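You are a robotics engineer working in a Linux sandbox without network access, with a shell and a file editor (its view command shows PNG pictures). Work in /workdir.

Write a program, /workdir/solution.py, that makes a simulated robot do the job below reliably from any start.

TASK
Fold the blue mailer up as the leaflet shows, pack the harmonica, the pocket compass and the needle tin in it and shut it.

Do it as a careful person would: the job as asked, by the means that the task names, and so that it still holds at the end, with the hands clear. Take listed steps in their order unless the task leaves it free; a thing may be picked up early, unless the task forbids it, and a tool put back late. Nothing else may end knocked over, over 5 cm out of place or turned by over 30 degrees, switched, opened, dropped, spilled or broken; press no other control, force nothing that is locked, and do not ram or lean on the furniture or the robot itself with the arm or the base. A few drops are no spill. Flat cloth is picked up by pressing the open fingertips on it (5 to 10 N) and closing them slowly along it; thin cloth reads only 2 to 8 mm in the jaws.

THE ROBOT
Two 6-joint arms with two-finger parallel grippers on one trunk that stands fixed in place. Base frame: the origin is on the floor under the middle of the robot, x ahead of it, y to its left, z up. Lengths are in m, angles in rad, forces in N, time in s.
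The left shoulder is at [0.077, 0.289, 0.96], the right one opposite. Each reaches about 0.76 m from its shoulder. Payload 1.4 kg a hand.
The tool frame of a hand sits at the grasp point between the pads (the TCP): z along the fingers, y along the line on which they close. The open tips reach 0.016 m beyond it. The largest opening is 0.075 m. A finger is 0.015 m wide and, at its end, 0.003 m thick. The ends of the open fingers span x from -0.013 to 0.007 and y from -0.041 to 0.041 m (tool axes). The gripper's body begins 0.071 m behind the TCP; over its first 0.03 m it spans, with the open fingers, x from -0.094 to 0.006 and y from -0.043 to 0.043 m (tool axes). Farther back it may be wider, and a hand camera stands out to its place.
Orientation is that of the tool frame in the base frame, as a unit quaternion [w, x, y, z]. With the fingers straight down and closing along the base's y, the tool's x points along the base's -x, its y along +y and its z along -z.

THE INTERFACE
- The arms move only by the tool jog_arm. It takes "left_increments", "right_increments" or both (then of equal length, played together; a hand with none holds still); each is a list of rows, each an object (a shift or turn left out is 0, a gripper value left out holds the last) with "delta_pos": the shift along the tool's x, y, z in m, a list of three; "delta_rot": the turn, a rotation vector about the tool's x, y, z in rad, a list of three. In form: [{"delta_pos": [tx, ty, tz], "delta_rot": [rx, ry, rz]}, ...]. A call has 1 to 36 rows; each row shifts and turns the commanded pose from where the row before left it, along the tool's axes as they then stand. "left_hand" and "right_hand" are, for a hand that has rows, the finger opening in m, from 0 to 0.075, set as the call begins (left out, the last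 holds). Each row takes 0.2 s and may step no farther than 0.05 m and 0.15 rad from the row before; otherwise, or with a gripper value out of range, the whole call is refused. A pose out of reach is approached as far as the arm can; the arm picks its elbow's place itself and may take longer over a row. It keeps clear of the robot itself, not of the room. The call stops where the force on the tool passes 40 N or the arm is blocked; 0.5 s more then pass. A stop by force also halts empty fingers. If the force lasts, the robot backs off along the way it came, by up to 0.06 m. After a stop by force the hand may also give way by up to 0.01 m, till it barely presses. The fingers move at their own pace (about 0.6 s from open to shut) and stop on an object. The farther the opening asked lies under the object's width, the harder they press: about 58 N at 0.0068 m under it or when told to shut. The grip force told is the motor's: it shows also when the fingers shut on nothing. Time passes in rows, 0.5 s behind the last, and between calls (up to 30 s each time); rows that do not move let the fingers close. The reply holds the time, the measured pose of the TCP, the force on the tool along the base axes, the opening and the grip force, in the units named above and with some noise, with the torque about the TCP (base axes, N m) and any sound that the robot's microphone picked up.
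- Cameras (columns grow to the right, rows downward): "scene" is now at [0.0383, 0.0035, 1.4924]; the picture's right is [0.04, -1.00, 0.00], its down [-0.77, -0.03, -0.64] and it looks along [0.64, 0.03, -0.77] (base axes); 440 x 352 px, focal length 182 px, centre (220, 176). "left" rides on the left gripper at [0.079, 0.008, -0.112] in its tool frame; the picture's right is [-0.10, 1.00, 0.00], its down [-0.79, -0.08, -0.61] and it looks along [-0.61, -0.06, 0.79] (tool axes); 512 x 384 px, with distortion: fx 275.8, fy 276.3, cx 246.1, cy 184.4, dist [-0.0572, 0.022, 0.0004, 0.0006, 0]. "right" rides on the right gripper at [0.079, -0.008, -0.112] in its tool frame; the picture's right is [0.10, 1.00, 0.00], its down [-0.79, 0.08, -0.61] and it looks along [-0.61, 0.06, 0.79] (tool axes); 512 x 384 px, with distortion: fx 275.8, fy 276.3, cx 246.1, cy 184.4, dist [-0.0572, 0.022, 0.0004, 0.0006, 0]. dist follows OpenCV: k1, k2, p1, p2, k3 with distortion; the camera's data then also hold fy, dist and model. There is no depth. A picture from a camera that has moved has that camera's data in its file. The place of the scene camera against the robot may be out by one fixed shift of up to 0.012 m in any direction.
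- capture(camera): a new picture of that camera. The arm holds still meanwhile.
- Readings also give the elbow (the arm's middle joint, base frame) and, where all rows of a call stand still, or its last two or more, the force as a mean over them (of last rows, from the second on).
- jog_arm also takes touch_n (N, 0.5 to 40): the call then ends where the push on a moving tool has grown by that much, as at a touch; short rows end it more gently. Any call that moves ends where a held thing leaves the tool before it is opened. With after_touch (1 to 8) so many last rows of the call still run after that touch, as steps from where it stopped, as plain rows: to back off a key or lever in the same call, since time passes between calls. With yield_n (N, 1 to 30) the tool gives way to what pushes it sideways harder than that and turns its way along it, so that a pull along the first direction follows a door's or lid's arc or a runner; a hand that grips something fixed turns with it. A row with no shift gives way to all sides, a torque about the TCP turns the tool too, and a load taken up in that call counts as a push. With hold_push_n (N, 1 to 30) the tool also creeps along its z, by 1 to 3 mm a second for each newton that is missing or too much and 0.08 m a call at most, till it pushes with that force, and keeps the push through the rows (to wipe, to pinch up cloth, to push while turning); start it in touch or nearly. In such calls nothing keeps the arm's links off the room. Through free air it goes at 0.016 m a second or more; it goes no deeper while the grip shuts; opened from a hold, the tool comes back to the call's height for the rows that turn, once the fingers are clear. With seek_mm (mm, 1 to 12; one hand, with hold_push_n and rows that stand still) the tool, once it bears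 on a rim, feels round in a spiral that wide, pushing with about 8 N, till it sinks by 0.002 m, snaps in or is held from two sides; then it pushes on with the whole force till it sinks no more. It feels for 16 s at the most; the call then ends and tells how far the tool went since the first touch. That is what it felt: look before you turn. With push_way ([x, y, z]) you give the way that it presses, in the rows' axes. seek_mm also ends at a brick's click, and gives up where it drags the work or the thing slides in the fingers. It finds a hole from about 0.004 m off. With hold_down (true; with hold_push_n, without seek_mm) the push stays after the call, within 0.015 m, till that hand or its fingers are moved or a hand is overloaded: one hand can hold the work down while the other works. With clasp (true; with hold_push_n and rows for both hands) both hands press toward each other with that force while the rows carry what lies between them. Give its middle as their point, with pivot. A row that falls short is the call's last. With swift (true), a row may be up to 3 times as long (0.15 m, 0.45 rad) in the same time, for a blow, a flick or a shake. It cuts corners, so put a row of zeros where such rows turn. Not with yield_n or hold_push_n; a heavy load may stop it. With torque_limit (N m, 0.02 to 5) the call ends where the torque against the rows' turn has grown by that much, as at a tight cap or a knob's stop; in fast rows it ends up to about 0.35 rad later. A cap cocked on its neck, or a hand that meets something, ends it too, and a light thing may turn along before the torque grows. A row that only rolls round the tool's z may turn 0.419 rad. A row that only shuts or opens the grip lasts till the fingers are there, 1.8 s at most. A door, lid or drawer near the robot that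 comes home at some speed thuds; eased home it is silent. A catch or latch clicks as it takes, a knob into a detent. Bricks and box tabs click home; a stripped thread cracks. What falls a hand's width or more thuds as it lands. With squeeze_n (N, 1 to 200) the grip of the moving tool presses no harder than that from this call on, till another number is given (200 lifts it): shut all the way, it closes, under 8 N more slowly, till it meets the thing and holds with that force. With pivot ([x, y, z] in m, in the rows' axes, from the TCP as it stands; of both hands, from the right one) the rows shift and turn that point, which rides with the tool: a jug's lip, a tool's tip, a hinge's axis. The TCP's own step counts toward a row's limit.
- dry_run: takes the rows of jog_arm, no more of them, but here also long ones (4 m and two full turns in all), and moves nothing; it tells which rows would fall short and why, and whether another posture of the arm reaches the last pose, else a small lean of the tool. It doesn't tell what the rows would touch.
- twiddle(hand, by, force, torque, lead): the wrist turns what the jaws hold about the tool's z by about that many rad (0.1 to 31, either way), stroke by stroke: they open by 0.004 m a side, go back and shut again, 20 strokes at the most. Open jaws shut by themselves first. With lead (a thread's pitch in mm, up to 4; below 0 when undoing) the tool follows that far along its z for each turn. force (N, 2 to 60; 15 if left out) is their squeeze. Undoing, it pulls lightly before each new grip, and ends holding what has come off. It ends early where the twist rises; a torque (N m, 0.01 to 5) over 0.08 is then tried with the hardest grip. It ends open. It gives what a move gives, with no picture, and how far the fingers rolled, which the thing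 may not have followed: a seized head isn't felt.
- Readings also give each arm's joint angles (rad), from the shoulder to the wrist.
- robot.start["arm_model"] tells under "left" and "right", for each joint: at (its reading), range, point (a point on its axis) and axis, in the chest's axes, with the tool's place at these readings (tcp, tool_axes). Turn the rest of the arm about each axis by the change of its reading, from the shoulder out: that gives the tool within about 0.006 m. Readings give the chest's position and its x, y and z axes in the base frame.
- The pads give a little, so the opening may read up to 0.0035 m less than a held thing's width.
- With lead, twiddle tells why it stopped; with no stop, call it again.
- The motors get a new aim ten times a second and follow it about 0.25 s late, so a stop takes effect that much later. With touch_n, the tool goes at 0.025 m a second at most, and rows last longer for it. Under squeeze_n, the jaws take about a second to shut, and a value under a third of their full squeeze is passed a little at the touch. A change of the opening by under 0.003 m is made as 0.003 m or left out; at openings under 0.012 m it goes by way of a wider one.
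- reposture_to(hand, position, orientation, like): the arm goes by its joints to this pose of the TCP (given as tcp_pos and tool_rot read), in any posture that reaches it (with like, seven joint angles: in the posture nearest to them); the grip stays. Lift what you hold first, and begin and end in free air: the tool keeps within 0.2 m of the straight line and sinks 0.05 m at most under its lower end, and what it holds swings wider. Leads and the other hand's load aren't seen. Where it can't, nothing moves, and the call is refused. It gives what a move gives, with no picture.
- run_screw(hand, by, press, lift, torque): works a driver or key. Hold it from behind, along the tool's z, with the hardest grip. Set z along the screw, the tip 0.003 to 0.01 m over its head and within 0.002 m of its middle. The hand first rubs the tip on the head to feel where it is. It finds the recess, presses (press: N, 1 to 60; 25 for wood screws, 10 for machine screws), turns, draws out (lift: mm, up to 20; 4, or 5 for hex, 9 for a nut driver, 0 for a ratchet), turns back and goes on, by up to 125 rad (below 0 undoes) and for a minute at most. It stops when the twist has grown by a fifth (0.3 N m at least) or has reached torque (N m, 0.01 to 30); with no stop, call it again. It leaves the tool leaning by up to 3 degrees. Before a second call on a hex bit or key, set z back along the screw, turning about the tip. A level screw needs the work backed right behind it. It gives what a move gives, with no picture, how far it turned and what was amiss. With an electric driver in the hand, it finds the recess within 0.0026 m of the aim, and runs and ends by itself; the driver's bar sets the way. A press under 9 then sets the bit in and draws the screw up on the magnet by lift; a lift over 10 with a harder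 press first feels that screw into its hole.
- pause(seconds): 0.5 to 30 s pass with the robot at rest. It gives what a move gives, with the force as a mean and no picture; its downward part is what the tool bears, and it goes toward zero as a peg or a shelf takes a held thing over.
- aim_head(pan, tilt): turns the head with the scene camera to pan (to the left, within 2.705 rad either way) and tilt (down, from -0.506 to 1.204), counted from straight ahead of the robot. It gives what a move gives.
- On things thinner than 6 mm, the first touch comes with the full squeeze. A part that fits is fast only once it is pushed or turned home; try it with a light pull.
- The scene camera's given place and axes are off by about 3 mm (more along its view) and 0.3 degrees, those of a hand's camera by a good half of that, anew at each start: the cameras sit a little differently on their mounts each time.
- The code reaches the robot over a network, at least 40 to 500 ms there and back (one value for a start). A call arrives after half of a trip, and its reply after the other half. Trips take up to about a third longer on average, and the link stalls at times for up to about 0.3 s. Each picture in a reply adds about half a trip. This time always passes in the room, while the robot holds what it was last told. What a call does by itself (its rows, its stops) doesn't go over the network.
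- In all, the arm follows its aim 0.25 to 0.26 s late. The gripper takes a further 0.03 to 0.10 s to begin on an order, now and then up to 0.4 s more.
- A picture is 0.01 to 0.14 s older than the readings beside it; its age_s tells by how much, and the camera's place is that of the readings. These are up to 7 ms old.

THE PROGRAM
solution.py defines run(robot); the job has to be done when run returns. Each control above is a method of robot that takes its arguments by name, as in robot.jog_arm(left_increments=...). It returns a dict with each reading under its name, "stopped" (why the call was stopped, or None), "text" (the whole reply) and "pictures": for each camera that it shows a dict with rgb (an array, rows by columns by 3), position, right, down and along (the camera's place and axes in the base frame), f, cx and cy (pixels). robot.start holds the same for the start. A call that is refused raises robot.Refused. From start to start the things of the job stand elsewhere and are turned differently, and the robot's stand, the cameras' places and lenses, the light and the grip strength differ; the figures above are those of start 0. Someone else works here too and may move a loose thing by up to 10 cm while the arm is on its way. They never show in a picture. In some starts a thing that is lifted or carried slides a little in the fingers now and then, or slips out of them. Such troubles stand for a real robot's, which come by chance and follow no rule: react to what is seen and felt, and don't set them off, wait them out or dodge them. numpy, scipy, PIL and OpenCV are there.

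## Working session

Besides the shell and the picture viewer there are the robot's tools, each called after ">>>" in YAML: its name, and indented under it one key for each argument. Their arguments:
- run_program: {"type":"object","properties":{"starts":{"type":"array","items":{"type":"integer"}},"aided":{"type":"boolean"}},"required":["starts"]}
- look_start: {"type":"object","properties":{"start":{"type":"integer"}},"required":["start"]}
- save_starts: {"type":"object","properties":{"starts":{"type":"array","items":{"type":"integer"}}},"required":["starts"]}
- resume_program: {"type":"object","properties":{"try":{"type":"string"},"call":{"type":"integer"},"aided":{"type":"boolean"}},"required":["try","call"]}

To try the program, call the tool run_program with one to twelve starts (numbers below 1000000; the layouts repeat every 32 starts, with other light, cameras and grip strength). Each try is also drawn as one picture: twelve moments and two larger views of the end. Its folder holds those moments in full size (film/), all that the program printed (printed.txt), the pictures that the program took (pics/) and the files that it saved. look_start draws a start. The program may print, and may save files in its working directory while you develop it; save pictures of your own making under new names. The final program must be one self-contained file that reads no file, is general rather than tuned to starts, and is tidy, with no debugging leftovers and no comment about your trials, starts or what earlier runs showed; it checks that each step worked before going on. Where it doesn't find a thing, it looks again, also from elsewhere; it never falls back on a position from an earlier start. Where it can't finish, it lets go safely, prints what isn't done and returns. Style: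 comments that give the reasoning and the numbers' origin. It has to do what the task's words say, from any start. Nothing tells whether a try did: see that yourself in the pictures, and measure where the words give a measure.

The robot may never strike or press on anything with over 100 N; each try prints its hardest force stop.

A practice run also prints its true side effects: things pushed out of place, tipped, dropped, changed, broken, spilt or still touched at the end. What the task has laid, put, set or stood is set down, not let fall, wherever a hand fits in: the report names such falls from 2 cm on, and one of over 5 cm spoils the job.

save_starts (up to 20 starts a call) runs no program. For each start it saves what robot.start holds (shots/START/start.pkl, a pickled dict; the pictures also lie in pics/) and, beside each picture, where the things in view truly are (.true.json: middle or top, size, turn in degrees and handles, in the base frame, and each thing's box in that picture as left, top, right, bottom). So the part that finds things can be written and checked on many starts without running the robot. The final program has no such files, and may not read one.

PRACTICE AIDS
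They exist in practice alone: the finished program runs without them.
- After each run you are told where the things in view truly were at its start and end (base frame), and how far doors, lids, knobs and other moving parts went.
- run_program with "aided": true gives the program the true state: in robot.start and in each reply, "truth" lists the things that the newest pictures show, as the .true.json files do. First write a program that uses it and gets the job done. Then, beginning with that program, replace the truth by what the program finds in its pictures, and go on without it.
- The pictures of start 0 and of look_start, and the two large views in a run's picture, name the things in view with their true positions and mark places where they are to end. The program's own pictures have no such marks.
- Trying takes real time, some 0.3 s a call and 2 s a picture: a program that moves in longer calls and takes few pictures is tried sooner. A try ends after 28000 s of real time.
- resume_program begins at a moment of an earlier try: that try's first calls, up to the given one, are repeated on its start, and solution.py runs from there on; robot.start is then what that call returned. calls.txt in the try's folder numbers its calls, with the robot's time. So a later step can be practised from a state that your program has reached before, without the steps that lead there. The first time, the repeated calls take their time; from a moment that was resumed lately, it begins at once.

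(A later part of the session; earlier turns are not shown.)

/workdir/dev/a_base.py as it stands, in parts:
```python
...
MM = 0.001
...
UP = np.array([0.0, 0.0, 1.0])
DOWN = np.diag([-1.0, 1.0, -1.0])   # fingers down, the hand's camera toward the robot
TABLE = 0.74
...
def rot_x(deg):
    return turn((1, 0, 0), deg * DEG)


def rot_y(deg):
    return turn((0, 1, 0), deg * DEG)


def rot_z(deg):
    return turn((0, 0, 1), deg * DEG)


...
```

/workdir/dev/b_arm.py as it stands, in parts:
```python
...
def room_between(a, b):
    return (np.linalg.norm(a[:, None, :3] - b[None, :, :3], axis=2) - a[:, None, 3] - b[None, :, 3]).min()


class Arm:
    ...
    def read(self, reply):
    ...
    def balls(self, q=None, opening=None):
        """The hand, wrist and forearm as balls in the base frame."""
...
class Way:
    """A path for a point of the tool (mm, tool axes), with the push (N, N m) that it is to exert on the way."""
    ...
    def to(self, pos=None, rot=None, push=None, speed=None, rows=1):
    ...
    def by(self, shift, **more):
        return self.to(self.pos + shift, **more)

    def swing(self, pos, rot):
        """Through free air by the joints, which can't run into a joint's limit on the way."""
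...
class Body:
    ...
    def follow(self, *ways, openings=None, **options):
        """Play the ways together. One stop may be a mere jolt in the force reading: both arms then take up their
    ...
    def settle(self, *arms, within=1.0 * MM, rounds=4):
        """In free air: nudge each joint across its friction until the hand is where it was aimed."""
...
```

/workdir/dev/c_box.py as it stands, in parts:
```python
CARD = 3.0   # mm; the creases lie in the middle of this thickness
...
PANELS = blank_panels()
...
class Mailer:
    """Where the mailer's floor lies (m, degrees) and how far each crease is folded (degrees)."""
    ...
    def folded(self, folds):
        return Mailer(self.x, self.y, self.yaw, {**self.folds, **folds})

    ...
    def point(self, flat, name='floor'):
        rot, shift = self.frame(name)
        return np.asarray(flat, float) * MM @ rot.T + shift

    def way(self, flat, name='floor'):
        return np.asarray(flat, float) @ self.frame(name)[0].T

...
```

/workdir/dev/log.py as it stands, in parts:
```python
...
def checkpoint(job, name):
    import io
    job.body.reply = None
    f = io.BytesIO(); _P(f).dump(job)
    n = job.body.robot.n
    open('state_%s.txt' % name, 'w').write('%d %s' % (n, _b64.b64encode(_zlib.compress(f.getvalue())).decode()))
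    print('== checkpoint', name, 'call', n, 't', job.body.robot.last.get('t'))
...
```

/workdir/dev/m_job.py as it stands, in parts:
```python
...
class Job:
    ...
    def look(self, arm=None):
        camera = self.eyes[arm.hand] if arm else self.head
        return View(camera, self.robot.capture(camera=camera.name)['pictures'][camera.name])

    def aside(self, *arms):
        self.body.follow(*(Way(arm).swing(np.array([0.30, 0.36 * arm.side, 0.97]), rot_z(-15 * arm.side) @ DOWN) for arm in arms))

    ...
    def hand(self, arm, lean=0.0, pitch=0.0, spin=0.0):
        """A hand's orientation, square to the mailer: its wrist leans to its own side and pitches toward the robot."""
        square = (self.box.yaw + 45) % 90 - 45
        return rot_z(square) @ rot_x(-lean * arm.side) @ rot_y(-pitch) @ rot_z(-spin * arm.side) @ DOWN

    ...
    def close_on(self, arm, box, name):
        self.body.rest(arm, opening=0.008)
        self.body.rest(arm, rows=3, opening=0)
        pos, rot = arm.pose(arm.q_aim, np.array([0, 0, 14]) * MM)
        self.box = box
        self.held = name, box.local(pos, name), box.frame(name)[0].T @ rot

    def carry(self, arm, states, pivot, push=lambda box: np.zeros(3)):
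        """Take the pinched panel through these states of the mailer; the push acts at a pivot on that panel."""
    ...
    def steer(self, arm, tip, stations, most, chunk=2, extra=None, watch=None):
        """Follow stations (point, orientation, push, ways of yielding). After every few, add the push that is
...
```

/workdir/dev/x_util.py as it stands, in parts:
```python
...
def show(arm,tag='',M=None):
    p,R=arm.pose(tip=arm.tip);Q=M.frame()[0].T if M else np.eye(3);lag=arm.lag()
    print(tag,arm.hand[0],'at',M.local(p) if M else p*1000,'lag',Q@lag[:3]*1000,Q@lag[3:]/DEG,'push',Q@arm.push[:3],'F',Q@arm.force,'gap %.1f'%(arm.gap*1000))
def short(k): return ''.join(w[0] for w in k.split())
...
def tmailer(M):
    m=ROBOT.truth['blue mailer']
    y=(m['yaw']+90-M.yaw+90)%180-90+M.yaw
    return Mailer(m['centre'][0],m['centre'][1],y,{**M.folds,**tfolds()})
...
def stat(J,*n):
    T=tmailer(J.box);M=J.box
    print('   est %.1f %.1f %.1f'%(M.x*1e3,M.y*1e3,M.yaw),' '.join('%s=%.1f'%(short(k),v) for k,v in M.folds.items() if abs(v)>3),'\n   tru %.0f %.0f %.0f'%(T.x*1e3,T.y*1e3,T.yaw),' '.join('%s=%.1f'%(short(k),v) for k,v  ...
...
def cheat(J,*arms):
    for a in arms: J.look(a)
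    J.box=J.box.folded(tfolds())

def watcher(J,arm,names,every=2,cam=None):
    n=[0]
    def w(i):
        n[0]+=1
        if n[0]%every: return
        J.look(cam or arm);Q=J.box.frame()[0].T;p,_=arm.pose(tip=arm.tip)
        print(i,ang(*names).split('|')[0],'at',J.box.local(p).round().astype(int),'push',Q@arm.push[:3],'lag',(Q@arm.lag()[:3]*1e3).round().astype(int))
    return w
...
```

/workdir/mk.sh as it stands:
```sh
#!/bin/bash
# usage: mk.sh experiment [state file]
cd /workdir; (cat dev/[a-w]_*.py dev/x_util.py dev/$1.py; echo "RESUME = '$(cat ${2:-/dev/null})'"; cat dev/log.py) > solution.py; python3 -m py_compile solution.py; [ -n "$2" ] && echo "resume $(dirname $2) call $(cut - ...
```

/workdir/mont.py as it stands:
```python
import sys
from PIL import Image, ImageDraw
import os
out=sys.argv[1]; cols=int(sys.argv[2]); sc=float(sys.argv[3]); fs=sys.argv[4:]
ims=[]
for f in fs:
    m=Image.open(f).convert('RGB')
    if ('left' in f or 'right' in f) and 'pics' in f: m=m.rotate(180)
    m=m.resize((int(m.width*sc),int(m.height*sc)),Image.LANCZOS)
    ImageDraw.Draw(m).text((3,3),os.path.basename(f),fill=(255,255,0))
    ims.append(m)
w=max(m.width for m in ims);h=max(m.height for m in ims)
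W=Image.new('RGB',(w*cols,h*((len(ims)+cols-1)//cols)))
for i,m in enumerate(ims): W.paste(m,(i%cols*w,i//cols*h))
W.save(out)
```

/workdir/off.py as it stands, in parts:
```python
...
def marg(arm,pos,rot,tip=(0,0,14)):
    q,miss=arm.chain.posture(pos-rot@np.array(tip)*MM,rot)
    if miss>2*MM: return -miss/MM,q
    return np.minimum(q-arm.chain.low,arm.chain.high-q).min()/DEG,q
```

```bash
cd /workdir; cat dev/d_see.py; cat dev/e5.py dev/e6.py dev/e7.py; cat off.py; cat fm.sh last.sh; ls runs | tail -3; ls runs/040_start24 runs/040_start24/film
```

```text
class Camera:
    """A camera, and by what shift and turn (its own axes) it sits otherwise than it is told to."""

    def __init__(self, start, name, arm=None):
        self.name, self.arm = name, arm
        self.error = np.zeros(6)
        self.doubt = np.array([1.5 * MM] * 3 + [0.2 * DEG] * 3 if arm else [8 * MM] * 3 + [0.4 * DEG] * 3)
        if arm:
            pos, rot = View.told_pose(start['pictures'][name])
            self.mount = arm.read_rot.T @ (pos - arm.read_pos), arm.read_rot.T @ rot


class View:
    """A picture with its camera's pose."""

    def __init__(self, camera, picture):
        self.camera = camera
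        self.rgb = np.asarray(picture['rgb'])
        self.size = np.array(self.rgb.shape[1::-1])
        self.focal = np.array([picture['f'], picture.get('fy', picture['f'])])
        self.centre = np.array([picture['cx'], picture['cy']])
        self.dist = picture.get('dist', np.zeros(5))
        red, _, blue = np.moveaxis(self.rgb.astype(np.float32), 2, 0)
        self.blueness = (blue - red) / (blue + red + 20)   # card about +0.3, wood -0.3, the hands 0, in light or shade
        self.told = self.told_pose(picture)
        if camera.arm:
            rot = self.told[1] @ camera.mount[1].T
            self.q = camera.arm.angles(self.told[0] - rot @ camera.mount[0], rot, camera.arm.q)
        self.slack = np.zeros(6)   # play in the joints, different in each picture
        self.marks = None
        self.place()

    @staticmethod
    def told_pose(picture):
        axes = np.array([picture['right'], picture['down'], picture['along']]).T
        return np.array(picture['position']), Rotation.from_matrix(axes).as_matrix()

    def place(self):
        pos, rot = self.told
        if self.camera.arm:
            pos, rot = self.camera.arm.pose(self.q, self.camera.mount[0])
            rot = rot @ self.camera.mount[1]
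        error = self.camera.error + self.slack
        self.pos, self.rot = pos + rot @ error[:3], rot @ rot_of(error[3:])

    def project(self, points):
        """Pixels of points in the base frame; those behind the lens or far outside land far outside."""
        local = (points - self.pos) @ self.rot
        depth = np.maximum(local[..., 2], 0.005)
        x, y = local[..., 0] / depth, local[..., 1] / depth
        k1, k2, p1, p2, _ = self.dist
        r2 = np.minimum(x * x + y * y, 2.0)
        gain = 1 + k1 * r2 + k2 * r2 * r2
        xy = np.clip(x * y, -1, 1)
        bent = np.stack([x * gain + 2 * p1 * xy + p2 * (r2 + 2 * np.minimum(x * x, 2)),
                         y * gain + 2 * p2 * xy + p1 * (r2 + 2 * np.minimum(y * y, 2))], -1)
        return bent * self.focal + self.centre

    def from_above(self, image, middle, half, step, height, outside=0):
        """The image laid onto a level plane: rows run along x and columns along y, around a middle."""
        span = np.arange(-round(half / step), round(half / step) + 1) * step
        x, y = np.meshgrid(middle[0] + span, middle[1] + span, indexing='ij')
        pixels = self.project(np.stack([x, y, np.full_like(x, height)], -1)).astype(np.float32)
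        return cv2.remap(image, pixels[..., 0], pixels[..., 1], cv2.INTER_LINEAR, borderValue=outside)

    def shadow(self, mailer):
        """The pixels that the mailer would cover."""
        mask = np.zeros(self.size[::-1], np.uint8)
        for name, panel in PANELS.items():
            ends = np.roll(panel.outline, -1, axis=0)
            rim = np.concatenate([np.linspace(a, b, 4, endpoint=False) for a, b in zip(panel.outline, ends)])
            pixels = self.project(mailer.point(np.vstack([rim, rim + UP * CARD]), name))
            cv2.fillConvexPoly(mask, cv2.convexHull(np.round(np.clip(pixels, -3e3, 3e3) * 8).astype(np.int32)), 1, shift=3)
        return mask


def rim_points():
    """Points every 4 mm along the cut edges of the blank: panel, place, way along the edge, way outward."""
    rows = []
    for index, panel in enumerate(PANELS.values()):
        for a, b in zip(panel.outline, panel.outline[1:]):
            length, along = np.linalg.norm(b - a), unit(b - a)
            outward = cross(along, UP)
            outward *= np.sign(outward @ (a - panel.outline.mean(0)))
            if panel.parent and length > 9:
                rows += [np.r_[index, a + s * along, along, outward] for s in np.linspace(3, length - 3, int(length / 4))]
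    rows = np.array(rows)
    return rows[:, 0].astype(int), rows[:, 1:4], rows[:, 4:7], rows[:, 7:]


RIM_PANEL, RIM_PLACE, RIM_ALONG, RIM_OUTWARD = rim_points()
RIM_MOVED = np.array([[carries(crease, name) for crease in CREASES] for name in PANELS])[RIM_PANEL]


def rim_frames(mailer):
    rots, shifts = (np.array(part)[RIM_PANEL] for part in zip(*(mailer.frame(name) for name in PANELS)))
    return rots, shifts


def mark_edges(view, mailer, reach):
    """Find, within reach (px) of where the model puts it, each bit of the outline that stands out against wood."""
    rots, shifts = rim_frames(mailer)
    place, along, outward = (np.einsum('nij,nj->ni', rots, part) for part in (RIM_PLACE * MM, RIM_ALONG, RIM_OUTWARD))
    sight, face = view.pos - place - shifts, rots[:, :, 2]
    # Of the card's two faces, the outline belongs to the far one where the cut edge is seen, else to the near one.
    upper = ((sight * face).sum(1) > 0) != ((sight * outward).sum(1) > 0)
    flat = RIM_PLACE + UP * np.where(upper, CARD - 0.2, 0.2)[:, None]
    points = np.einsum('nij,nj->ni', rots, flat * MM) + shifts
    pixels = view.project(points)
    normals = unit(view.project(points + along * MM) - pixels + 1e-9)[:, ::-1] * [1, -1]
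    beyond = view.project(points + (outward + face * np.where(upper, 1, -1)[:, None]) * MM) - pixels
    normals *= np.sign((normals * beyond).sum(1))[:, None]

    def sample(image, offsets, order):
        at = pixels[:, None] + offsets[None, :, None] * normals[:, None]
        return map_coordinates(image, [at[..., 1], at[..., 0]], order=order, cval=0)

    free = (sample(view.shadow(mailer), np.array([2.5, 4.5]), 0) == 0).all(1) & ((points - view.pos) @ view.rot[:, 2] > 0.03)
    free &= (np.abs(pixels - view.size / 2) < view.size / 2 - 4).all(1)
    offsets = np.arange(-reach - 3, reach + 3.1, 0.5)
    blue = sample(view.blueness, offsets, 1)
    drop = np.where((blue[:, :-12] > 0.1) & (blue[:, 12:] < -0.08), blue[:, 4:-8] - blue[:, 8:-4], 0)
    best = (drop * np.exp(-0.5 * (offsets[6:-6] / reach) ** 2)).argmax(1)
    weight = np.where(np.abs(np.arange(drop.shape[1]) - best[:, None]) <= 3, np.maximum(drop, 0), 0)
    found = pixels + normals * ((weight @ offsets[6:-6]) / (weight.sum(1) + 1e-9))[:, None]
    seen = np.nonzero(free & (drop.max(1) > 0.12))[0]
    view.marks = seen, flat[seen], found[seen], normals[seen]


def fit(mailer, views, doubts, prior, spread, slack=1.0, calibrate=False, rounds=3):
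    """Move and fold the mailer until its outline lies on the views' marks (robust Gauss-Newton).

    doubts: how far x, y, yaw and each crease may be from the prior. spread: the miss (px) at which a mark counts half.
    slack: a factor on the play allowed to each picture's pose. With calibrate, the joints' zeros and the cameras'
    mounts are fitted too. Returns the doubts that remain."""
    def state(m):
        return np.array([m.x, m.y, m.yaw, *m.folds.values()])

    cameras = list(dict.fromkeys(view.camera for view in views)) if calibrate else []
    for _ in range(rounds):
        away, sigma = [state(mailer) - state(prior)], [doubts]
        for camera in cameras:
            away += [camera.error, camera.arm.error if camera.arm else np.zeros(12)]
            sigma += [camera.doubt, np.r_[[2 * DEG] * 6, 8 * MM, 8 * MM, 4 * MM, [0.6 * DEG] * 3]]
        away += [view.slack for view in views]
        sigma += [np.array([0.6 * MM] * 3 + [0.15 * DEG] * 3) * slack] * len(views)
        away, sigma = np.concatenate(away), np.concatenate(sigma) + 1e-9
        normal, pull = np.eye(len(away)), -away / sigma
        rots, shifts = rim_frames(mailer)
        axes = np.array([UP] + [mailer.way(PANELS[name].axis, name) for name in CREASES])
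        pivots = np.array([mailer.point((0, 0, 0))] + [mailer.point(PANELS[name].hinge, name) for name in CREASES])
        for index, view in enumerate(views):
            seen, flat, found, normals = view.marks
            points = np.einsum('nij,nj->ni', rots[seen], flat * MM) + shifts[seen]
            pixels = view.project(points)
            miss = ((found - pixels) * normals).sum(1)
            slope = np.stack([((view.project(points + 1e-5 * e) - pixels) * normals).sum(1) / 1e-5 for e in np.eye(3)], 1)

            def turning(axes, pivots):
                return cross(points, slope) @ axes.T - slope @ cross(axes, pivots).T

            jac = np.zeros((len(seen), len(away)))
            jac[:, :2] = slope[:, :2]
            jac[:, 2:len(doubts)] = turning(axes, pivots) * DEG
            jac[:, 3:len(doubts)] *= RIM_MOVED[seen]
            by_camera = -np.c_[slope @ view.rot, turning(view.rot.T, np.tile(view.pos, (3, 1)))]
            first = len(doubts) + 18 * len(cameras) + 6 * index
            jac[:, first:first + 6] = by_camera
            if calibrate:
                first, arm = len(doubts) + 18 * cameras.index(view.camera), view.camera.arm
                jac[:, first:first + 6] = by_camera
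                if arm:
                    _, _, joints, joint_axes = arm.chain.links(view.q)
                    jac[:, first + 6:first + 18] = -np.c_[turning(joint_axes, joints), slope, turning(np.eye(3), joints[[0] * 3])]
            # Neighbouring marks share their errors, so each counts as if it were good to 1 px only.
            weight = 1 / (1 + (miss / spread) ** 2)
            jac *= sigma
            normal += jac.T @ (jac * weight[:, None])
            pull += jac.T @ (weight * miss)
            view.miss = miss
        step = np.linalg.solve(normal, pull) * sigma
        mailer.x, mailer.y, mailer.yaw, *folds = state(mailer) + step[:len(doubts)]
        mailer.folds = dict(zip(CREASES, folds))
        rest = iter(step[len(doubts):].reshape(-1, 6))
        for camera in cameras:
            camera.error, error = camera.error + next(rest), np.r_[next(rest), next(rest)]
            if camera.arm:
                camera.arm.correct(camera.arm.error + error)
        for view in views:
            view.slack = view.slack + next(rest)
            view.place()
    return (np.sqrt(np.diag(np.linalg.inv(normal))) * sigma)[:len(doubts)]


def doubts_of(shift=0.0, yaw=0.0, fold=0.0, creases=None):
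    return np.array([shift, shift, yaw] + [(creases or {}).get(name, fold) for name in CREASES])


def search_flat(view, middle, half, yaws):
    """The flat blank's best match in a view laid onto the table, and the share of it that is seen blue there."""
    step, size = 5 * MM, 56
    blue = view.from_above(np.clip(view.blueness / 0.2, -1, 1), middle, half + size * step, step, TABLE + 2 * MM)
    best = None
    for yaw in yaws:
        shape = np.zeros((2 * size + 1,) * 2, np.uint8)
        for panel in PANELS.values():
            corners = (panel.outline * MM @ rot_z(yaw).T)[:, 1::-1] / step + size
            cv2.fillPoly(shape, [np.round(corners * 8).astype(np.int32)], 1, shift=3)
        pattern = 2 * shape.astype(np.float32) - cv2.dilate(shape, np.ones((7, 7), np.uint8))
        _, score, _, (column, row) = cv2.minMaxLoc(cv2.matchTemplate(blue, pattern, cv2.TM_CCORR))
        if best is None or score > best[0]:
            share = (blue[row:row + len(shape), column:column + len(shape)][shape > 0] > 0.5).mean()
            centre = np.array(middle) + (np.array([row, column]) - (len(blue) - len(shape)) / 2) * step
            best = score, Mailer(*centre, yaw), share
    return best[1:]


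def align(view, mailer):
    """Mark the flat blank's outline in a view whose camera may be centimetres and degrees from where it is read."""
    seen, _ = search_flat(view, (mailer.x, mailer.y), 0.08, mailer.yaw + np.arange(-12, 13, 2))
    spin = rot_z(mailer.yaw - seen.yaw)
    pos = mailer.point((0, 0, 0)) + spin @ (view.pos - seen.point((0, 0, 0)))
    view.slack = np.r_[view.rot.T @ (pos - view.pos), vec_of(view.rot.T @ spin @ view.rot)]
    view.place()
    for reach in (14, 9, 5, 3):
        mark_edges(view, mailer, reach)
        fit(mailer, [view], doubts_of(), mailer, reach / 4, slack=30)
    view.slack = np.zeros(6)
    view.place()


def calibrate(mailer, views):
    prior = mailer.folded({})
    for spread in (30, 8, 2):
        fit(mailer, views, doubts_of(0.02, 3), prior, spread, calibrate=True, rounds=2)
    for view in views:
        mark_edges(view, mailer, 3)
    fit(mailer, views, doubts_of(0.02, 3), prior, 0.6, calibrate=True)


def tie_fingertips(views):
    """Shift the arm's tool to where its own camera sees the two open fingertips.

    The fingers are the only thing that is grey in all the views, so the views' median shows them alone."""
    view, camera, arm = views[0], views[0].camera, views[0].camera.arm
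    grey = cv2.resize(np.median([np.abs(v.blueness) for v in views], axis=0), None, fx=4, fy=4, interpolation=cv2.INTER_CUBIC)
    view.slack = np.zeros(6)
    view.place()
    pos, rot = arm.pose(view.q)
    corners = pos + np.array([(6, -39, 14), (6, 39, 14)]) * MM @ rot.T
    found = []
    for column, row in np.round(4 * view.project(corners)).astype(int):
        patch = grey[row - 48:row + 64, column - 48:column + 48]
        _, parts = cv2.connectedComponents((patch < np.percentile(patch, (3, 70)).mean()).astype(np.uint8))
        rows, columns = np.nonzero(parts == np.bincount(parts[-1], parts[-1] > 0).argmax())
        apex = np.array([columns[rows < rows.min() + 8].mean() + column - 48, rows.min() + row - 48])
        found.append((apex - 1.5) / 4)
    slope = np.stack([(view.project(corners + MM * way) - view.project(corners)).ravel() for way in rot.T], 1)
    shift = np.linalg.lstsq(slope, (np.array(found) - view.project(corners)).ravel(), rcond=None)[0]
    if np.linalg.norm(shift) < 8:
        arm.chain.tcp = arm.chain.tcp + arm.chain.rot @ shift * MM
        camera.error[:3] -= camera.mount[1].T @ shift * MM
def main(J):
    L,R=J.arms;B=J.body;name='tuck flap';N=('bw','l','tf')
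    J.hold(R,(-20,0),force=21,brace=0,lean=40)
    J.pinch(L,name,(253,0),opening=0.024,least=36,pitch=22)
    box=J.box;_,spot,rot=J.held
    def st(b,T): 
        return b.point(spot,name),b.frame(name)[0]@rot,b.way((T,0,0),'lid'),[b.way(UP,'lid'),np.r_[0,0,0,b.way((0,1,0))]]
    chain=('back wall','lid',name)
    e=J.steer(L,(0,0,14),[st(b,1) for b in between(box,chain,(0,0,36),(15,8,14),(80,8,7),step=4)],watch=watcher(J,L,N,3))
    J.robot.pause(seconds=5)
    J.steer(L,(0,0,14),[st(b,0) for b in between(box,chain,(80,8,7),(45,2,17),step=4)],extra=e)
    J.let_go(L);J.look(None);cheat(J,L);stat(J)
    checkpoint(J,'chain')
    box=J.box;name='back wall';tip=(3,0,14)
    def st(a):
        b=box.folded({name:a});n=b.way(UP,name)
        return b.point((104,0,-2),name),J.hand(L,90-np.clip(a-45,33,80),10),n*np.clip((a-box.folds[name])/4,0,5),np.eye(3)
    p,rot,_,_=st(box.folds[name]-28)
    B.follow(Way(L,tip).to(p+box.way((0.2,0,0.1)),rot).to(p+box.way((0.13,0,0.0)),speed=0.02).to(p,speed=0.01),openings={L:0})
    B.settle(L,within=2*MM)
    e=J.steer(L,tip,[st(a) for a in np.arange(box.folds[name]-25,150,4)],watch=watcher(J,L,N,2))
    J.look(None);J.robot.pause(seconds=10)
    J.steer(L,tip,[st(a) for a in np.arange(148,80,-5)],extra=e)
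    J.look(None);cheat(J,L);stat(J)
    checkpoint(J,'back')
def main(J):
    L,R=J.arms;B=J.body;N=('fw','bw','l','lfe','lbe')
    name='front wall'
    B.follow(Way(L).by(np.array([0,0.05,0.0])))
    J.scoop(R,name,(-98,25),10);J.look(None);stat(J)
    box=J.box;_,spot,rot=J.held;hinge=np.array([-51.5,25,1.5]);tip=rot.T@(hinge-spot)+(0,0,14);axis=box.way(PANELS[name].axis)
    def st(a):
        b=box.folded({name:a})
        return b.point(hinge,name),b.frame(name)[0]@rot,np.r_[-4*UP,0.17*axis],[box.way((1,0,0)),np.r_[0,0,0,axis]]
    J.steer(R,tip,[st(a) for a in np.arange(38,96,4)],watch=watcher(J,R,N,4))
    J.look(None);stat(J)
    box.x,box.y=np.array([box.x,box.y])-R.lag()[:2]
    B.follow(Way(L,(3,-2,16)).to(box.point((70,25,9)),J.hand(L,50,10),speed=0.01));B.settle(L,rounds=2)
    B.follow(Way(L,(3,-2,16)).to(box.point((54,25,9)),push=box.way((-1.5,0,0)),speed=0.005))
    gap=44;tip=(3,-gap/2,16)
    def st(a,lean):
        b=box.folded({name:a});n=b.way(UP,name)
        return b.point((-104,25,0),name),J.hand(R,lean,10),n*np.clip((a-60)/10,0,3)-0.7*b.way(PANELS[name].outward,name)*(a<110),[n]
    p,rot,f,_=st(92,2)
    for g in (12,22,33,44):
        B.follow(Way(R,(3,-g/2,16)).to(p,rot,push=f,rows=1),openings={R:g*MM})
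    e=J.steer(R,tip,[st(a,min(25,2+(a-92))) for a in np.r_[np.arange(94,148,4),[148]*6]],watch=watcher(J,R,N,3),brace=box.way((1,0,0)))
    J.look(None);J.robot.pause(seconds=15)
    J.steer(R,tip,[st(a,25) for a in np.arange(146,90,-5)],extra=e,brace=box.way((1,0,0)))
    B.follow(Way(R,tip).to(st(80,25)[0],push=np.zeros(6),rows=3).by(0.08*UP,speed=0.01))
    B.follow(Way(L).by(box.way((0.06,0,0.05)),push=np.zeros(6),speed=0.01))
    J.look(None);cheat(J,R);stat(J)
    checkpoint(J,'front')
def main(J):
    L,R=J.arms;B=J.body;N=('fw','bw','l','lfe','lbe');box=J.box
    B.follow(Way(L).by(np.array([-0.03,0.08,0.1])),Way(R).by(np.array([0,-0.1,0.0])))
    B.follow(Way(L,(0,0,14)).swing(box.point((200,170,150)),J.hand(L,10,15)).to(box.point((0,165,130)),J.hand(L,2,25)))
    J.hold(L,(15,70),force=18,brace=2,lean=2,pitch=28,via=box.way((-0.012,0.05,0.1)))
    cheat(J,L);stat(J)
    J.tilt_up(R,'front wall',(-99,-22),146,seconds=15,watch=watcher(J,R,N,3))
    cheat(J,R);stat(J)
    B.follow(Way(L,L.tip/MM).by(-L.lag()[:3]*(1,1,0),push=np.zeros(3),rows=3).by(box.way((-0.01,0.02,0.11)),speed=0.015))
    cheat(J,None,L);stat(J)
    checkpoint(J,'front')
exec(open('/workdir/lib.py').read())
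import pickle
START=pickle.load(open('/workdir/shots/24/start.pkl','rb'))
class FR: start=START
J=Job(FR());L,R=J.arms
def marg(arm,pos,rot,tip=(0,0,14)):
    q,miss=arm.chain.posture(pos-rot@np.array(tip)*MM,rot)
    if miss>2*MM: return -miss/MM,q
    return np.minimum(q-arm.chain.low,arm.chain.high-q).min()/DEG,q
#!/bin/bash
# usage: fm.sh cols scale indices... : montage of the last run's film frames
cd /workdir; d=$(ls -d runs/* | sort -V | tail -1); c=$1; s=$2; shift 2; f=(); all=($(ls $d/film/*)); for i in "$@"; do f+=(${all[$i]}); done; python3 mont.py v/a.png $c $s ${f[@]}
#!/bin/bash
# usage: last.sh [first] [last] [cols] [scale]
cd /workdir; d=$(ls -d runs/* | sort -V | tail -1); echo $d; python3 mont.py v/a.png ${3:-4} ${4:-0.9} $(ls $d/pics/*png | sed -n ${1:-4},${2:-40}p)
038_start24
039_start24
040_start24
runs/040_start24:
calls.txt
film
film.png
log.txt
pics
printed.txt
solution.py
state_front.txt

runs/040_start24/film:
00_320s.png
01_320s.png
02_338s.png
03_338s.png
04_356s.png
05_356s.png
06_381s.png
07_381s.png
08_394s.png
09_394s.png
10_395s.png
11_395s.png
```

View /workdir/start0/pics/000_scene.png

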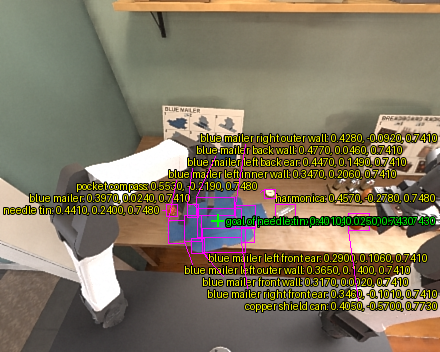

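```bash
cd /workdir; ./fm.sh 2 1 10 11; python3 -c "
from PIL import Image
print(Image.open('v/a.png').size)"; tail -c 1500 runs/040_start24/printed.txt
```

```text
(1280, 400)
   est 419.1 -26.2 93.8 fw=18.6 bw=80.7 tf=16.8 
   tru 420 -30 94 fw=18.6 bw=80.7 tf=16.8 lbe=-1.4 rbe=-1.4
5 fw=39.9 bw=80.7 l=-0.6 lfe=0.0 lbe=-1.4  at [-91 -24  28] push [1.8 0.  2. ] lag [1 2 2]
11 fw=61.5 bw=80.7 l=-0.5 lfe=0.0 lbe=-1.4  at [-74 -27  41] push [ 3.6 -0.   3.4] lag [0 5 3]
17 fw=85.8 bw=80.7 l=-0.5 lfe=0.0 lbe=-1.4  at [-53 -28  51] push [3.9 0.  2.4] lag [-2  6 -2]
23 fw=109.9 bw=80.7 l=-0.5 lfe=0.0 lbe=-1.4  at [-32 -25  51] push [ 3.9 -0.  -0.2] lag [-4  3 -4]
29 fw=132.5 bw=80.7 l=-0.5 lfe=-0.2 lbe=-1.4  at [-16 -23  38] push [ 2.1  0.  -3. ] lag [-3  1 -2]
35 fw=139.8 bw=80.7 l=-0.5 lfe=-9.7 lbe=-1.4  at [-12 -22  32] push [ 2.4  0.  -6.2] lag [ 0  0 -4]
   est 419.1 -26.2 93.8 fw=84.9 bw=80.7 tf=16.8 lfe=-5.7 rfe=-5.7 
   tru 424 -23 99 fw=84.9 bw=80.7 tf=16.8 lfe=-5.7 lbe=-1.3 rfe=-5.7 rbe=-1.3
   est 419.1 -26.2 93.8 fw=84.9 bw=80.7 tf=16.8 lfe=-5.7 rfe=-5.7 
   tru 424 -23 99 fw=84.9 bw=80.7 tf=16.8 lfe=-5.7 lbe=-1.3 rfe=-5.7 rbe=-1.3
== checkpoint front call 262 t None
```

View /workdir/v/a.png

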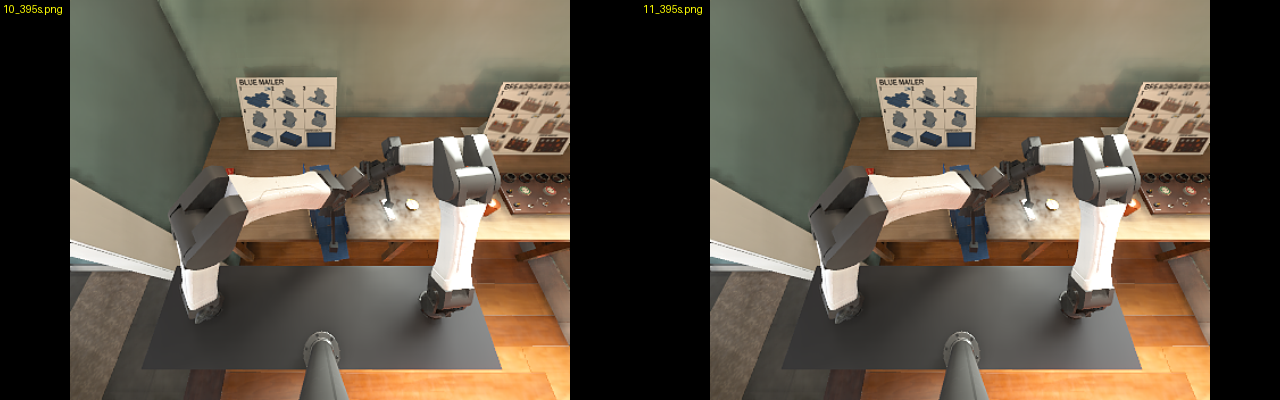

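```bash
cd /workdir; cat lib.py; cat > plan.py <<'EOF'
exec(open('/workdir/off.py').read())
import itertools
def ori(arm,box,lean=0,pitch=0,spin=0,yaw=0):
    return rot_z(box.yaw)@rot_z(-yaw*arm.side)@rot_x(-lean*arm.side)@rot_y(-pitch)@rot_z(-spin*arm.side)@DOWN
def room(balls,box,names=PANELS):
    out={}
    for name in names:
        local=box.local(balls[:,:3],name);o=PANELS[name].outline[:,:2];a=o;b=np.roll(o,-1,0);p=local[:,None,:2]
        t=np.clip(((p-a)*(b-a)).sum(2)/((b-a)**2).sum(1),0,1);d=np.linalg.norm(p-a-t[...,None]*(b-a),axis=2).min(1)
        cr=(b-a)[:,0]*(p-a)[...,1]-(b-a)[:,1]*(p-a)[...,0]
        ins=((a[:,1]>p[...,1])!=(b[:,1]>p[...,1]))&((cr>0)==(b[:,1]>a[:,1]))
        d[ins.sum(1)%2==1]=0
        out[name]=np.hypot(d,np.maximum(np.abs(local[:,2]-1.5)-1.5,0))-balls[:,3]/MM
    return out
TIPB=[0,1,16,17]
def check(arm,box,pos,rot,tip,opening,work=(),other=None,tipb=TIPB):
    """clearances in mm"""
    m,q=marg(arm,pos,rot,tip)
    b=arm.balls(q,opening*MM);r=room(b,box);out={}
    for n,g in r.items():
        g=g.copy()
        if n in work: g[tipb]=99
        out[short(n)]=g.min()
    t=(b[:,2]-b[:,3]-TABLE)/MM;t[tipb]=99
    out['table']=t.min();out['joint']=m
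    if other is not None: out['other']=room_between(b,other)/MM
    return out
def worst(outs,k=4):
    w={n:min(o[n] for o in outs) for n in outs[0]}
    return ' '.join('%s=%.0f'%(n,w[n]) for n in sorted(w,key=w.get)[:k])
EOF
cat > p1.py <<'EOF'
exec(open('/workdir/plan.py').read())
F={'front wall':85,'back wall':81,'tuck flap':17}
for X in (0.38,0.42):
  for yaw in (90,60,30,0):
    box=Mailer(X,0,yaw,F)
    for v,p in ((45,35),(45,20)):
        pos=box.point((-92,v,1.5),'front wall');rot=ori(L,box,0,p,0,90)
        print(X,yaw,v,p,worst([check(L,box,pos,rot,(0,0,14),3,['front wall'],tipb=list(range(6))+list(range(16,22)))],5))
box=Mailer(0.40,0,0,F)
pos=box.point((-92,45,1.5),'front wall');rot=ori(L,box,0,35,0,90)
LB=L.balls(marg(L,pos,rot)[1],0.003)
for name,sg,f in (('right front ear',-1,{}),('right back ear',1,{'right front ear':85})):
  print(name)
  for th in (0,30,60,90,115,140):
    b=box.folded({**f,name:th});res=[]
    for lean,pitch,yaw in itertools.product((0,15,30,45,55),(0,15,30,45),(0,30,60)):
        pos=b.point((sg*(51.5+26),-123,-4),name)
        o=check(R,b,pos,ori(R,b,lean,pitch,0,yaw),(1,0,11),0,[name],LB)
        s=min(v if k!=short(name) else 3*v+3 for k,v in o.items())
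        res.append((s,lean,pitch,yaw,worst([o],3)))
    res.sort(reverse=True)
    print(th,' | '.join('%d,%d,%d %s'%r[1:] for r in res[:4]))
EOF
python3 p1.py
```

```text
import glob
_src=''.join(open(f).read() for f in sorted(glob.glob('/workdir/dev/[a-w]_*.py')))+open('/workdir/dev/x_util.py').read()
exec(compile(_src,'lib','exec'))
0.38 90 45 35 lfe=17 fw=19 f=38 low=55 joint=58
0.38 90 45 20 fw=20 lfe=27 f=38 joint=51 low=55
0.38 60 45 35 lfe=17 fw=19 f=38 joint=51 low=55
0.38 60 45 20 fw=20 lfe=27 f=38 low=55 joint=65
0.38 30 45 35 lfe=17 fw=19 f=38 joint=42 low=55
0.38 30 45 20 fw=20 lfe=27 f=38 low=55 joint=59
0.38 0 45 35 lfe=17 fw=19 f=38 joint=48 low=55
0.38 0 45 20 fw=20 lfe=27 f=38 low=55 tf=59
0.42 90 45 35 lfe=17 fw=19 f=38 low=55 joint=60
0.42 90 45 20 fw=20 lfe=27 f=38 joint=49 low=55
0.42 60 45 35 lfe=17 fw=19 f=38 low=55 joint=58
0.42 60 45 20 fw=20 lfe=27 f=38 low=55 joint=63
0.42 30 45 35 lfe=17 fw=19 f=38 joint=49 low=55
0.42 30 45 20 fw=20 lfe=27 f=38 low=55 joint=67
0.42 0 45 35 lfe=17 fw=19 f=38 low=55 joint=58
0.42 0 45 20 fw=20 lfe=27 f=38 low=55 tf=57
right front ear
0 55,30,0 rfe=2 joint=18 row=20 | 55,45,60 rfe=1 table=16 row=19 | 55,45,30 rfe=1 table=16 row=19 | 30,45,0 rfe=1 joint=11 row=20
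30 55,30,0 rfe=6 row=20 joint=22 | 55,45,30 rfe=5 table=18 row=20 | 30,45,0 rfe=5 joint=15 row=21 | 55,15,0 rfe=4 row=20 rwt=28
60 45,45,30 rfe=8 row=22 table=25 | 45,30,0 rfe=9 row=22 joint=27 | 55,30,0 rfe=11 row=22 joint=26 | 55,30,30 rfe=7 row=22 rlw=24
90 30,45,30 rfe=7 row=23 f=24 | 45,45,30 rfe=11 row=23 f=23 | 45,30,0 rfe=8 row=23 f=23 | 55,30,0 rfe=11 row=23 f=23
115 45,45,30 rfe=7 fw=20 f=23 | 55,45,30 rfe=10 table=20 f=22 | 55,30,0 rfe=7 fw=18 f=22 | 55,15,0 rfe=10 rlw=17 f=22
140 55,15,0 rfe=6 fw=15 rlw=16 | 45,15,0 rfe=4 rlw=15 fw=16 | 55,45,30 rfe=4 fw=10 table=19 | 30,45,60 rfe=4 rlw=9 fw=16
right back ear
0 55,45,60 rbe=3 table=15 row=20 | 55,45,0 rbe=2 table=15 joint=19 | 55,15,30 rbe=1 row=20 table=27 | 55,45,30 rbe=1 table=15 riw=17
30 55,15,30 rbe=6 row=21 rlw=21 | 55,0,0 rbe=5 row=21 rlw=28 | 55,45,60 rbe=8 table=19 row=21 | 55,30,30 rbe=4 row=21 rwt=27
60 55,15,0 rbe=8 row=24 rlw=28 | 55,45,30 rbe=9 table=21 row=24 | 55,30,0 rbe=6 row=24 f=32 | 45,45,30 rbe=6 rlw=18 row=24
90 55,30,0 rbe=11 rfe=15 row=25 | 55,45,30 rbe=14 rlw=15 rfe=19 | 45,30,0 rbe=8 rfe=14 rlw=16 | 55,15,0 rlw=10 rbe=12 rfe=21
115 55,30,0 rfe=9 rbe=14 rlw=15 | 15,45,30 rbe=5 rfe=7 rlw=13 | 0,45,60 rbe=4 rfe=7 rlw=15 | 0,45,30 rbe=2 rfe=7 f=27
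140 0,45,30 rbe=5 rfe=15 l=20 | 0,45,0 rbe=2 rfe=17 l=22 | 15,45,0 rbe=6 rfe=10 rlw=21 | 0,45,60 rbe=4 rlw=7 l=8
```

```bash
cd /workdir; cat >> dev/m_job.py <<'EOF'

    def pinch_front(self, arm, v=45, lean=30):
        """Take the standing front wall from above, the hand leaning away along it."""
        body, tip, name = self.body, (0, 0, 14), 'front wall'
        upright = self.box.folded({name: 90})
        rot = rot_z(upright.yaw) @ rot_x(-lean * arm.side) @ rot_z(-90 * arm.side) @ DOWN
        pos = upright.point((-90, v * arm.side, CARD / 2), name)
        body.follow(Way(arm, tip).swing(pos - 0.075 * rot[:, 2], rot), openings={arm: 0.036})
        body.settle(arm, within=2 * MM, rounds=2)
        body.follow(Way(arm, tip).to(pos, speed=0.012))
        body.settle(arm, within=1.5 * MM, rounds=2)
        self.close_on(arm, upright, name)

    def move_to(self, arm, goal):
        box = self.box
        start, end = (np.array([m.x, m.y, m.yaw]) for m in (box, goal))
        count = int(max(abs(end - start)[2] / 3, np.linalg.norm((end - start)[:2]) / 0.01)) + 2
        self.carry(arm, [Mailer(*at, box.folds) for at in np.linspace(start, end, count)], self.held[1])
        self.body.settle(arm, within=1.5 * MM, rounds=3)

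    def press_down(self, arm, force):
        self.body.follow(Way(arm, (0, 0, 14)).to(push=-force * UP, rows=3))

    def push_ear(self, arm, name, angle=145, seconds=12, watch=None):
        box, body, tip, panel = self.box, self.body, (1, 0, 11), PANELS[name]
        back = panel.parent == 'back wall'
        spot = 80 * (1 if back else -1), 123 * arm.side, -4

        def station(fold):
            bent = box.folded({name: fold})
            late = np.clip((fold - 90) / 50, 0, 1)
            rot = self.hand(arm, 52 - 25 * late, 27 + 15 * late) if back else self.hand(arm, 52, 27 - 12 * late)
            normal = bent.way(UP, name)
            return bent.point(spot, name), rot, normal * np.clip(fold / 12, 0, 1.5), [normal, bent.way(panel.outward, name)]

        start, rot = station(-20)[:2]
        outward = box.way(panel.outward)
        body.follow(Way(arm, tip).swing(start + 0.05 * outward + 0.04 * UP, rot).to(start, speed=0.012), openings={arm: 0})
        body.settle(arm, within=2 * MM, rounds=2)
        extra = self.steer(arm, tip, [station(fold) for fold in np.r_[np.arange(-14, angle, 6), [angle] * 6]], (5, 2.5), watch=watch)
        self.robot.pause(seconds=seconds)
        self.steer(arm, tip, [station(fold) for fold in np.arange(angle, 75, -7)], (5, 2.5), extra=extra)
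        body.follow(Way(arm, tip).to(station(60)[0], push=np.zeros(6), speed=0.008).by(0.05 * outward + 0.03 * UP, speed=0.012))
EOF
cat > dev/e8.py <<'EOF'
def main(J):
    L,R=J.arms;B=J.body
    J.look(L);J.box=tmailer(J.box);stat(J)
    B.follow(Way(R).by(np.array([0,-0.1,0.1])))
    J.aside(R)
    J.pinch_front(L);cheat(J,L);stat(J);show(L,'pinched',J.box)
    J.move_to(L,Mailer(0.42,0.05,0));cheat(J,None,L);stat(J);show(L,'turned',J.box)
    J.press_down(L,12);cheat(J,None,L);stat(J);show(L,'pressed',J.box)
    checkpoint(J,'turned')
    J.box=tmailer(J.box)
    J.push_ear(R,'right front ear',watch=watcher(J,R,('fw','bw','rfe','rbe'),3));cheat(J,R);stat(J)
    J.push_ear(R,'right back ear',watch=watcher(J,R,('fw','bw','rfe','rbe'),3));cheat(J,R,None);stat(J)
    checkpoint(J,'ears')
EOF
./mk.sh e8 runs/040_start24/state_front.txt
```

```text
resume runs/040_start24 call 262
```

>>> resume_program:
  try: "runs/040_start24"
  call: 262
  aided: true

```text
start 24: the program ran to its end; ended at 523 s after 91 calls; force stops 0; side effects: order box front is still touched; picture: runs/041_start24/film.png
truly, at the start (base frame, m): blue mailer middle [0.516, 0.025, 0.741], turned 5.0 degrees; harmonica middle [0.409, -0.269, 0.748], turned -166.0 degrees; blue mailer inside top [0.515, 0.029, 0.743], turned 5.0 degrees; pocket compass middle [0.431, -0.373, 0.748], turned -74.0 degrees; needle tin middle [0.592, 0.411, 0.748], turned -175.0 degrees; blue mailer left front ear middle [0.416, -0.067, 0.741], turned to -0.0 degrees (shut 90.0, open 0.0); blue mailer left inner wall middle [0.328, 0.007, 0.741], turned to -0.0 degrees (shut 90.0, open 0.0); blue mailer left wall top middle [0.362, 0.01, 0.741], turned to -0.0 degrees (shut 90.0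, open 0.0); blue mailer left outer wall middle [0.396, 0.013, 0.741], turned to -0.0 degrees (shut 90.0, open 0.0); blue mailer front wall middle [0.524, -0.058, 0.741], turned to 0.0 degrees (shut 90.0, open 0.0); blue mailer left back ear middle [0.401, 0.096, 0.741], turned to 0.0 degrees (shut 90.0, open 0.0); blue mailer left lid wing middle [0.401, 0.179, 0.741], turned to 0.0 degrees (shut 90.0, open 0.0); blue mailer back wall middle [0.508, 0.107, 0.741], turned to -0.0 degrees (shut 90.0, open 0.0); blue mailer lid middle [0.5, 0.188, 0.741], turned to -0.0 degrees (shut 90.0, open 0.0); blue mailer right front ear middle [0.63, -0.047, 0.741], turned to -0.0 degrees (shut 90.0, open 0.0); blue mailer tuck flap middle [0.493, 0.266, 0.741], turned to -0.0 degrees (shut 90.0, open 0.0)
truly, at the end (base frame, m): blue mailer middle [0.424, 0.052, 0.742], turned -90.0 degrees; harmonica middle [0.409, -0.269, 0.748], turned -166.0 degrees; blue mailer inside top [0.428, 0.052, 0.743], turned -90.0 degrees; pocket compass middle [0.431, -0.373, 0.748], turned -74.0 degrees; needle tin middle [0.592, 0.411, 0.748], turned -175.0 degrees; blue mailer front wall middle [0.372, 0.052, 0.773], turned to 89.3 degrees (shut 90.0, open 0.0); blue mailer left front ear middle [0.37, 0.159, 0.771], turned to -5.6 degrees (shut 90.0, open 0.0); blue mailer right wall top middle [0.424, -0.103, 0.742], turned to -0.0 degrees (shut 90.0, open 0.0); blue mailer right inner wall middle [0.424, -0.137, 0.742], turned to -0.0 degrees (shut 90.0, open 0.0); blue mailer right back ear middle [0.469, -0.034, 0.778], turned to 86.8 degrees (shut 90.0, open 0.0); blue mailer right outer wall middle [0.424, -0.068, 0.742], turned to 0.6 degrees (shut 90.0, open 0.0); blue mailer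 right lid wing middle [0.526, -0.048, 0.843], turned to 0.2 degrees (shut 90.0, open 0.0); blue mailer left outer wall middle [0.424, 0.172, 0.742], turned to 0.7 degrees (shut 90.0, open 0.0); blue mailer right front ear middle [0.395, -0.033, 0.772], turned to 89.6 degrees (shut 90.0, open 0.0); blue mailer back wall middle [0.49, 0.052, 0.77], turned to 63.7 degrees (shut 90.0, open 0.0); blue mailer left back ear middle [0.489, 0.159, 0.768], turned to -1.2 degrees (shut 90.0, open 0.0)
truly, parts that move: blue mailer left front ear turns from 90 (shut) to 0 (open) degrees: -0 at the start, -17.2 to -0 on the way, -5.6 at the end; blue mailer left inner wall turns from 90 (shut) to 0 (open) degrees: -0 at the start, -0 to -0 on the way, -0 at the end; blue mailer left wall top turns from 90 (shut) to 0 (open) degrees: -0 at the start, -0 to -0 on the way, 0 at the end; blue mailer left outer wall turns from 90 (shut) to 0 (open) degrees: -0 at the start, -0 to 1.1 on the way, 0.7 at the end; blue mailer front wall turns from 90 (shut) to 0 (open) degrees: 0 at the start, 0 to 142.6 on the way, 89.3 at the end; blue mailer left back ear turns from 90 (shut) to 0 (open) degrees: 0 at the start, -1.3 to 0 on the way, -1.2 at the end; blue mailer left lid wing turns from 90 (shut) to 0 (open) degrees: 0 at the start, 0 to 0.2 on the way, 0.1 at the end; blue mailer back wall turns from 90 (shut) to 0 (open) degrees: -0 at the start, -0 to 88.8 on the way, 63.7 at the end
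   est 424.0 -23.0 99.0 fw=84.9 bw=80.7 tf=16.8 lfe=-5.7 rfe=-5.7 
   tru 424 -23 99 fw=84.9 bw=80.7 tf=16.8 lfe=-5.7 lbe=-1.3 rfe=-5.7 rbe=-1.3
   est 424.0 -23.0 99.0 fw=89.5 bw=79.3 tf=16.8 lfe=-5.7 rfe=-5.7 
   tru 423 -22 99 fw=89.5 bw=79.3 tf=16.8 lfe=-5.7 lbe=-1.3 rfe=-5.7 rbe=-1.3
pinched l at [-50.6  44.7  41.2] lag [-0.9  0.3 -1.2] [-0.1  0.1  0. ] push [0. 0. 0.] F [-0.3 -0.2 -0.4] gap 2.6
   est 420.0 50.0 0.0 fw=89.1 bw=75.7 tf=16.8 lfe=-5.7 rfe=-5.7 
   tru 424 52 0 fw=89.1 bw=75.7 tf=16.8 lfe=-5.7 lbe=-1.3 rfe=-5.7 rbe=-1.3
turned l at [-50.7  44.1  39.7] lag [-1.1  0.9  0.3] [0.3 0.1 0.2] push [0. 0. 0.] F [-2.2  1.4  2.5] gap 2.6
   est 420.0 50.0 0.0 fw=89.1 bw=75.7 tf=16.8 lfe=-5.7 rfe=-5.7 
   tru 424 52 0 fw=89.1 bw=75.7 tf=16.8 lfe=-5.7 lbe=-1.3 rfe=-5.7 rbe=-1.3
pressed l at [-52.3  45.5  37.8] lag [ 0.5 -0.5  2.2] [-0.3 -0.4  0.2] push [  0.   0. -12.] F [-1.5  1.7 13.2] gap 2.6
== checkpoint turned call 285 t None
5 fw=89.1 bw=75.7 rfe=32.5 rbe=-1.3  at [ -42 -125   33] push [ 1.8 -0.4  0. ] lag [-5  2 -3]
11 fw=89.2 bw=75.7 rfe=59.9 rbe=-1.3  at [ -22 -113   32] push [0.2 0.5 0. ] lag [-3  1 -1]
17 fw=89.2 bw=75.7 rfe=93.2 rbe=-1.3  at [-14 -93  31] push [-0.4  0.8 -0. ] lag [0 1 0]
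23 fw=89.2 bw=75.7 rfe=126.6 rbe=-1.3  at [-17 -69  31] push [-1.1 -0.  -0. ] lag [-1  1  0]
29 fw=89.2 bw=75.7 rfe=146.4 rbe=-1.3  at [-26 -58  31] push [-1.2  0.1 -0. ] lag [0 1 0]
   est 424.0 52.0 0.0 fw=89.2 bw=75.7 tf=16.8 lfe=-5.6 rfe=89.6 
   tru 424 52 0 fw=89.2 bw=75.7 tf=16.8 lfe=-5.6 lbe=-1.2 rfe=89.6 rbe=-1.3
5 fw=89.6 bw=88.8 rfe=89.6 rbe=18.8  at [  49 -124   27] push [-2.1  0.4  0.5] lag [4 1 3]
11 fw=92.6 bw=85.5 rfe=89.6 rbe=38.3  at [  38 -113   37] push [ 0.1  1.8 -0. ] lag [-5  1 -2]
17 fw=89.3 bw=79.8 rfe=89.6 rbe=99.5  at [ 19 -88  40] push [-0.3  1.9  0.1] lag [ 3 -3 -1]
23 fw=89.3 bw=70.1 rfe=89.6 rbe=122.9  at [ 24 -69  37] push [ 0.2 -0.4 -0.1] lag [1 1 0]
29 fw=89.3 bw=63.7 rfe=89.6 rbe=143.2  at [ 34 -59  36] push [ 0.4 -0.  -0.1] lag [-1  2  0]
   est 424.0 52.0 0.0 fw=89.3 bw=63.7 tf=16.8 lfe=-5.6 rfe=89.6 rbe=86.8 
   tru 424 52 0 fw=89.3 bw=63.7 tf=16.8 lfe=-5.6 lbe=-1.2 rfe=89.6 rbe=86.8
== checkpoint ears call 353 t None
```

```bash
cd /workdir; cat > dev/e9.py <<'EOF'
def main(J):
    L,R=J.arms;B=J.body;box=J.box;name='back wall';tip=(1,0,11);N=('fw','bw','rfe','rbe')
    def st(a):
        b=box.folded({name:a});n=b.way(UP,name)
        return b.point((92,-72,-5),name),J.hand(R,64,8),n*0.5,[n,b.way(PANELS[name].outward,name)]
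    p,rot=st(45)[:2]
    B.follow(Way(R,tip).to(p+box.way((0,-0.1,0.01)),rot).to(p,speed=0.012));B.settle(R,rounds=2)
    for top in (80,92,98):
        e=J.steer(R,tip,[st(a) for a in np.r_[np.arange(50,top,4),[top]*4]],(5,2.5),watch=watcher(J,R,N,3))
        cheat(J,R);stat(J)
        J.steer(R,tip,[st(a) for a in np.arange(top,45,-5)],(5,2.5),extra=e)
        cheat(J,R);stat(J)
    B.follow(Way(R,tip).by(box.way((0,-0.1,0.01)),push=np.zeros(6)))
    J.robot.pause(seconds=20);cheat(J,R);stat(J)
    checkpoint(J,'ears')
EOF
./mk.sh e9 runs/041_start24/state_ears.txt
```

```text
resume runs/041_start24 call 353
```

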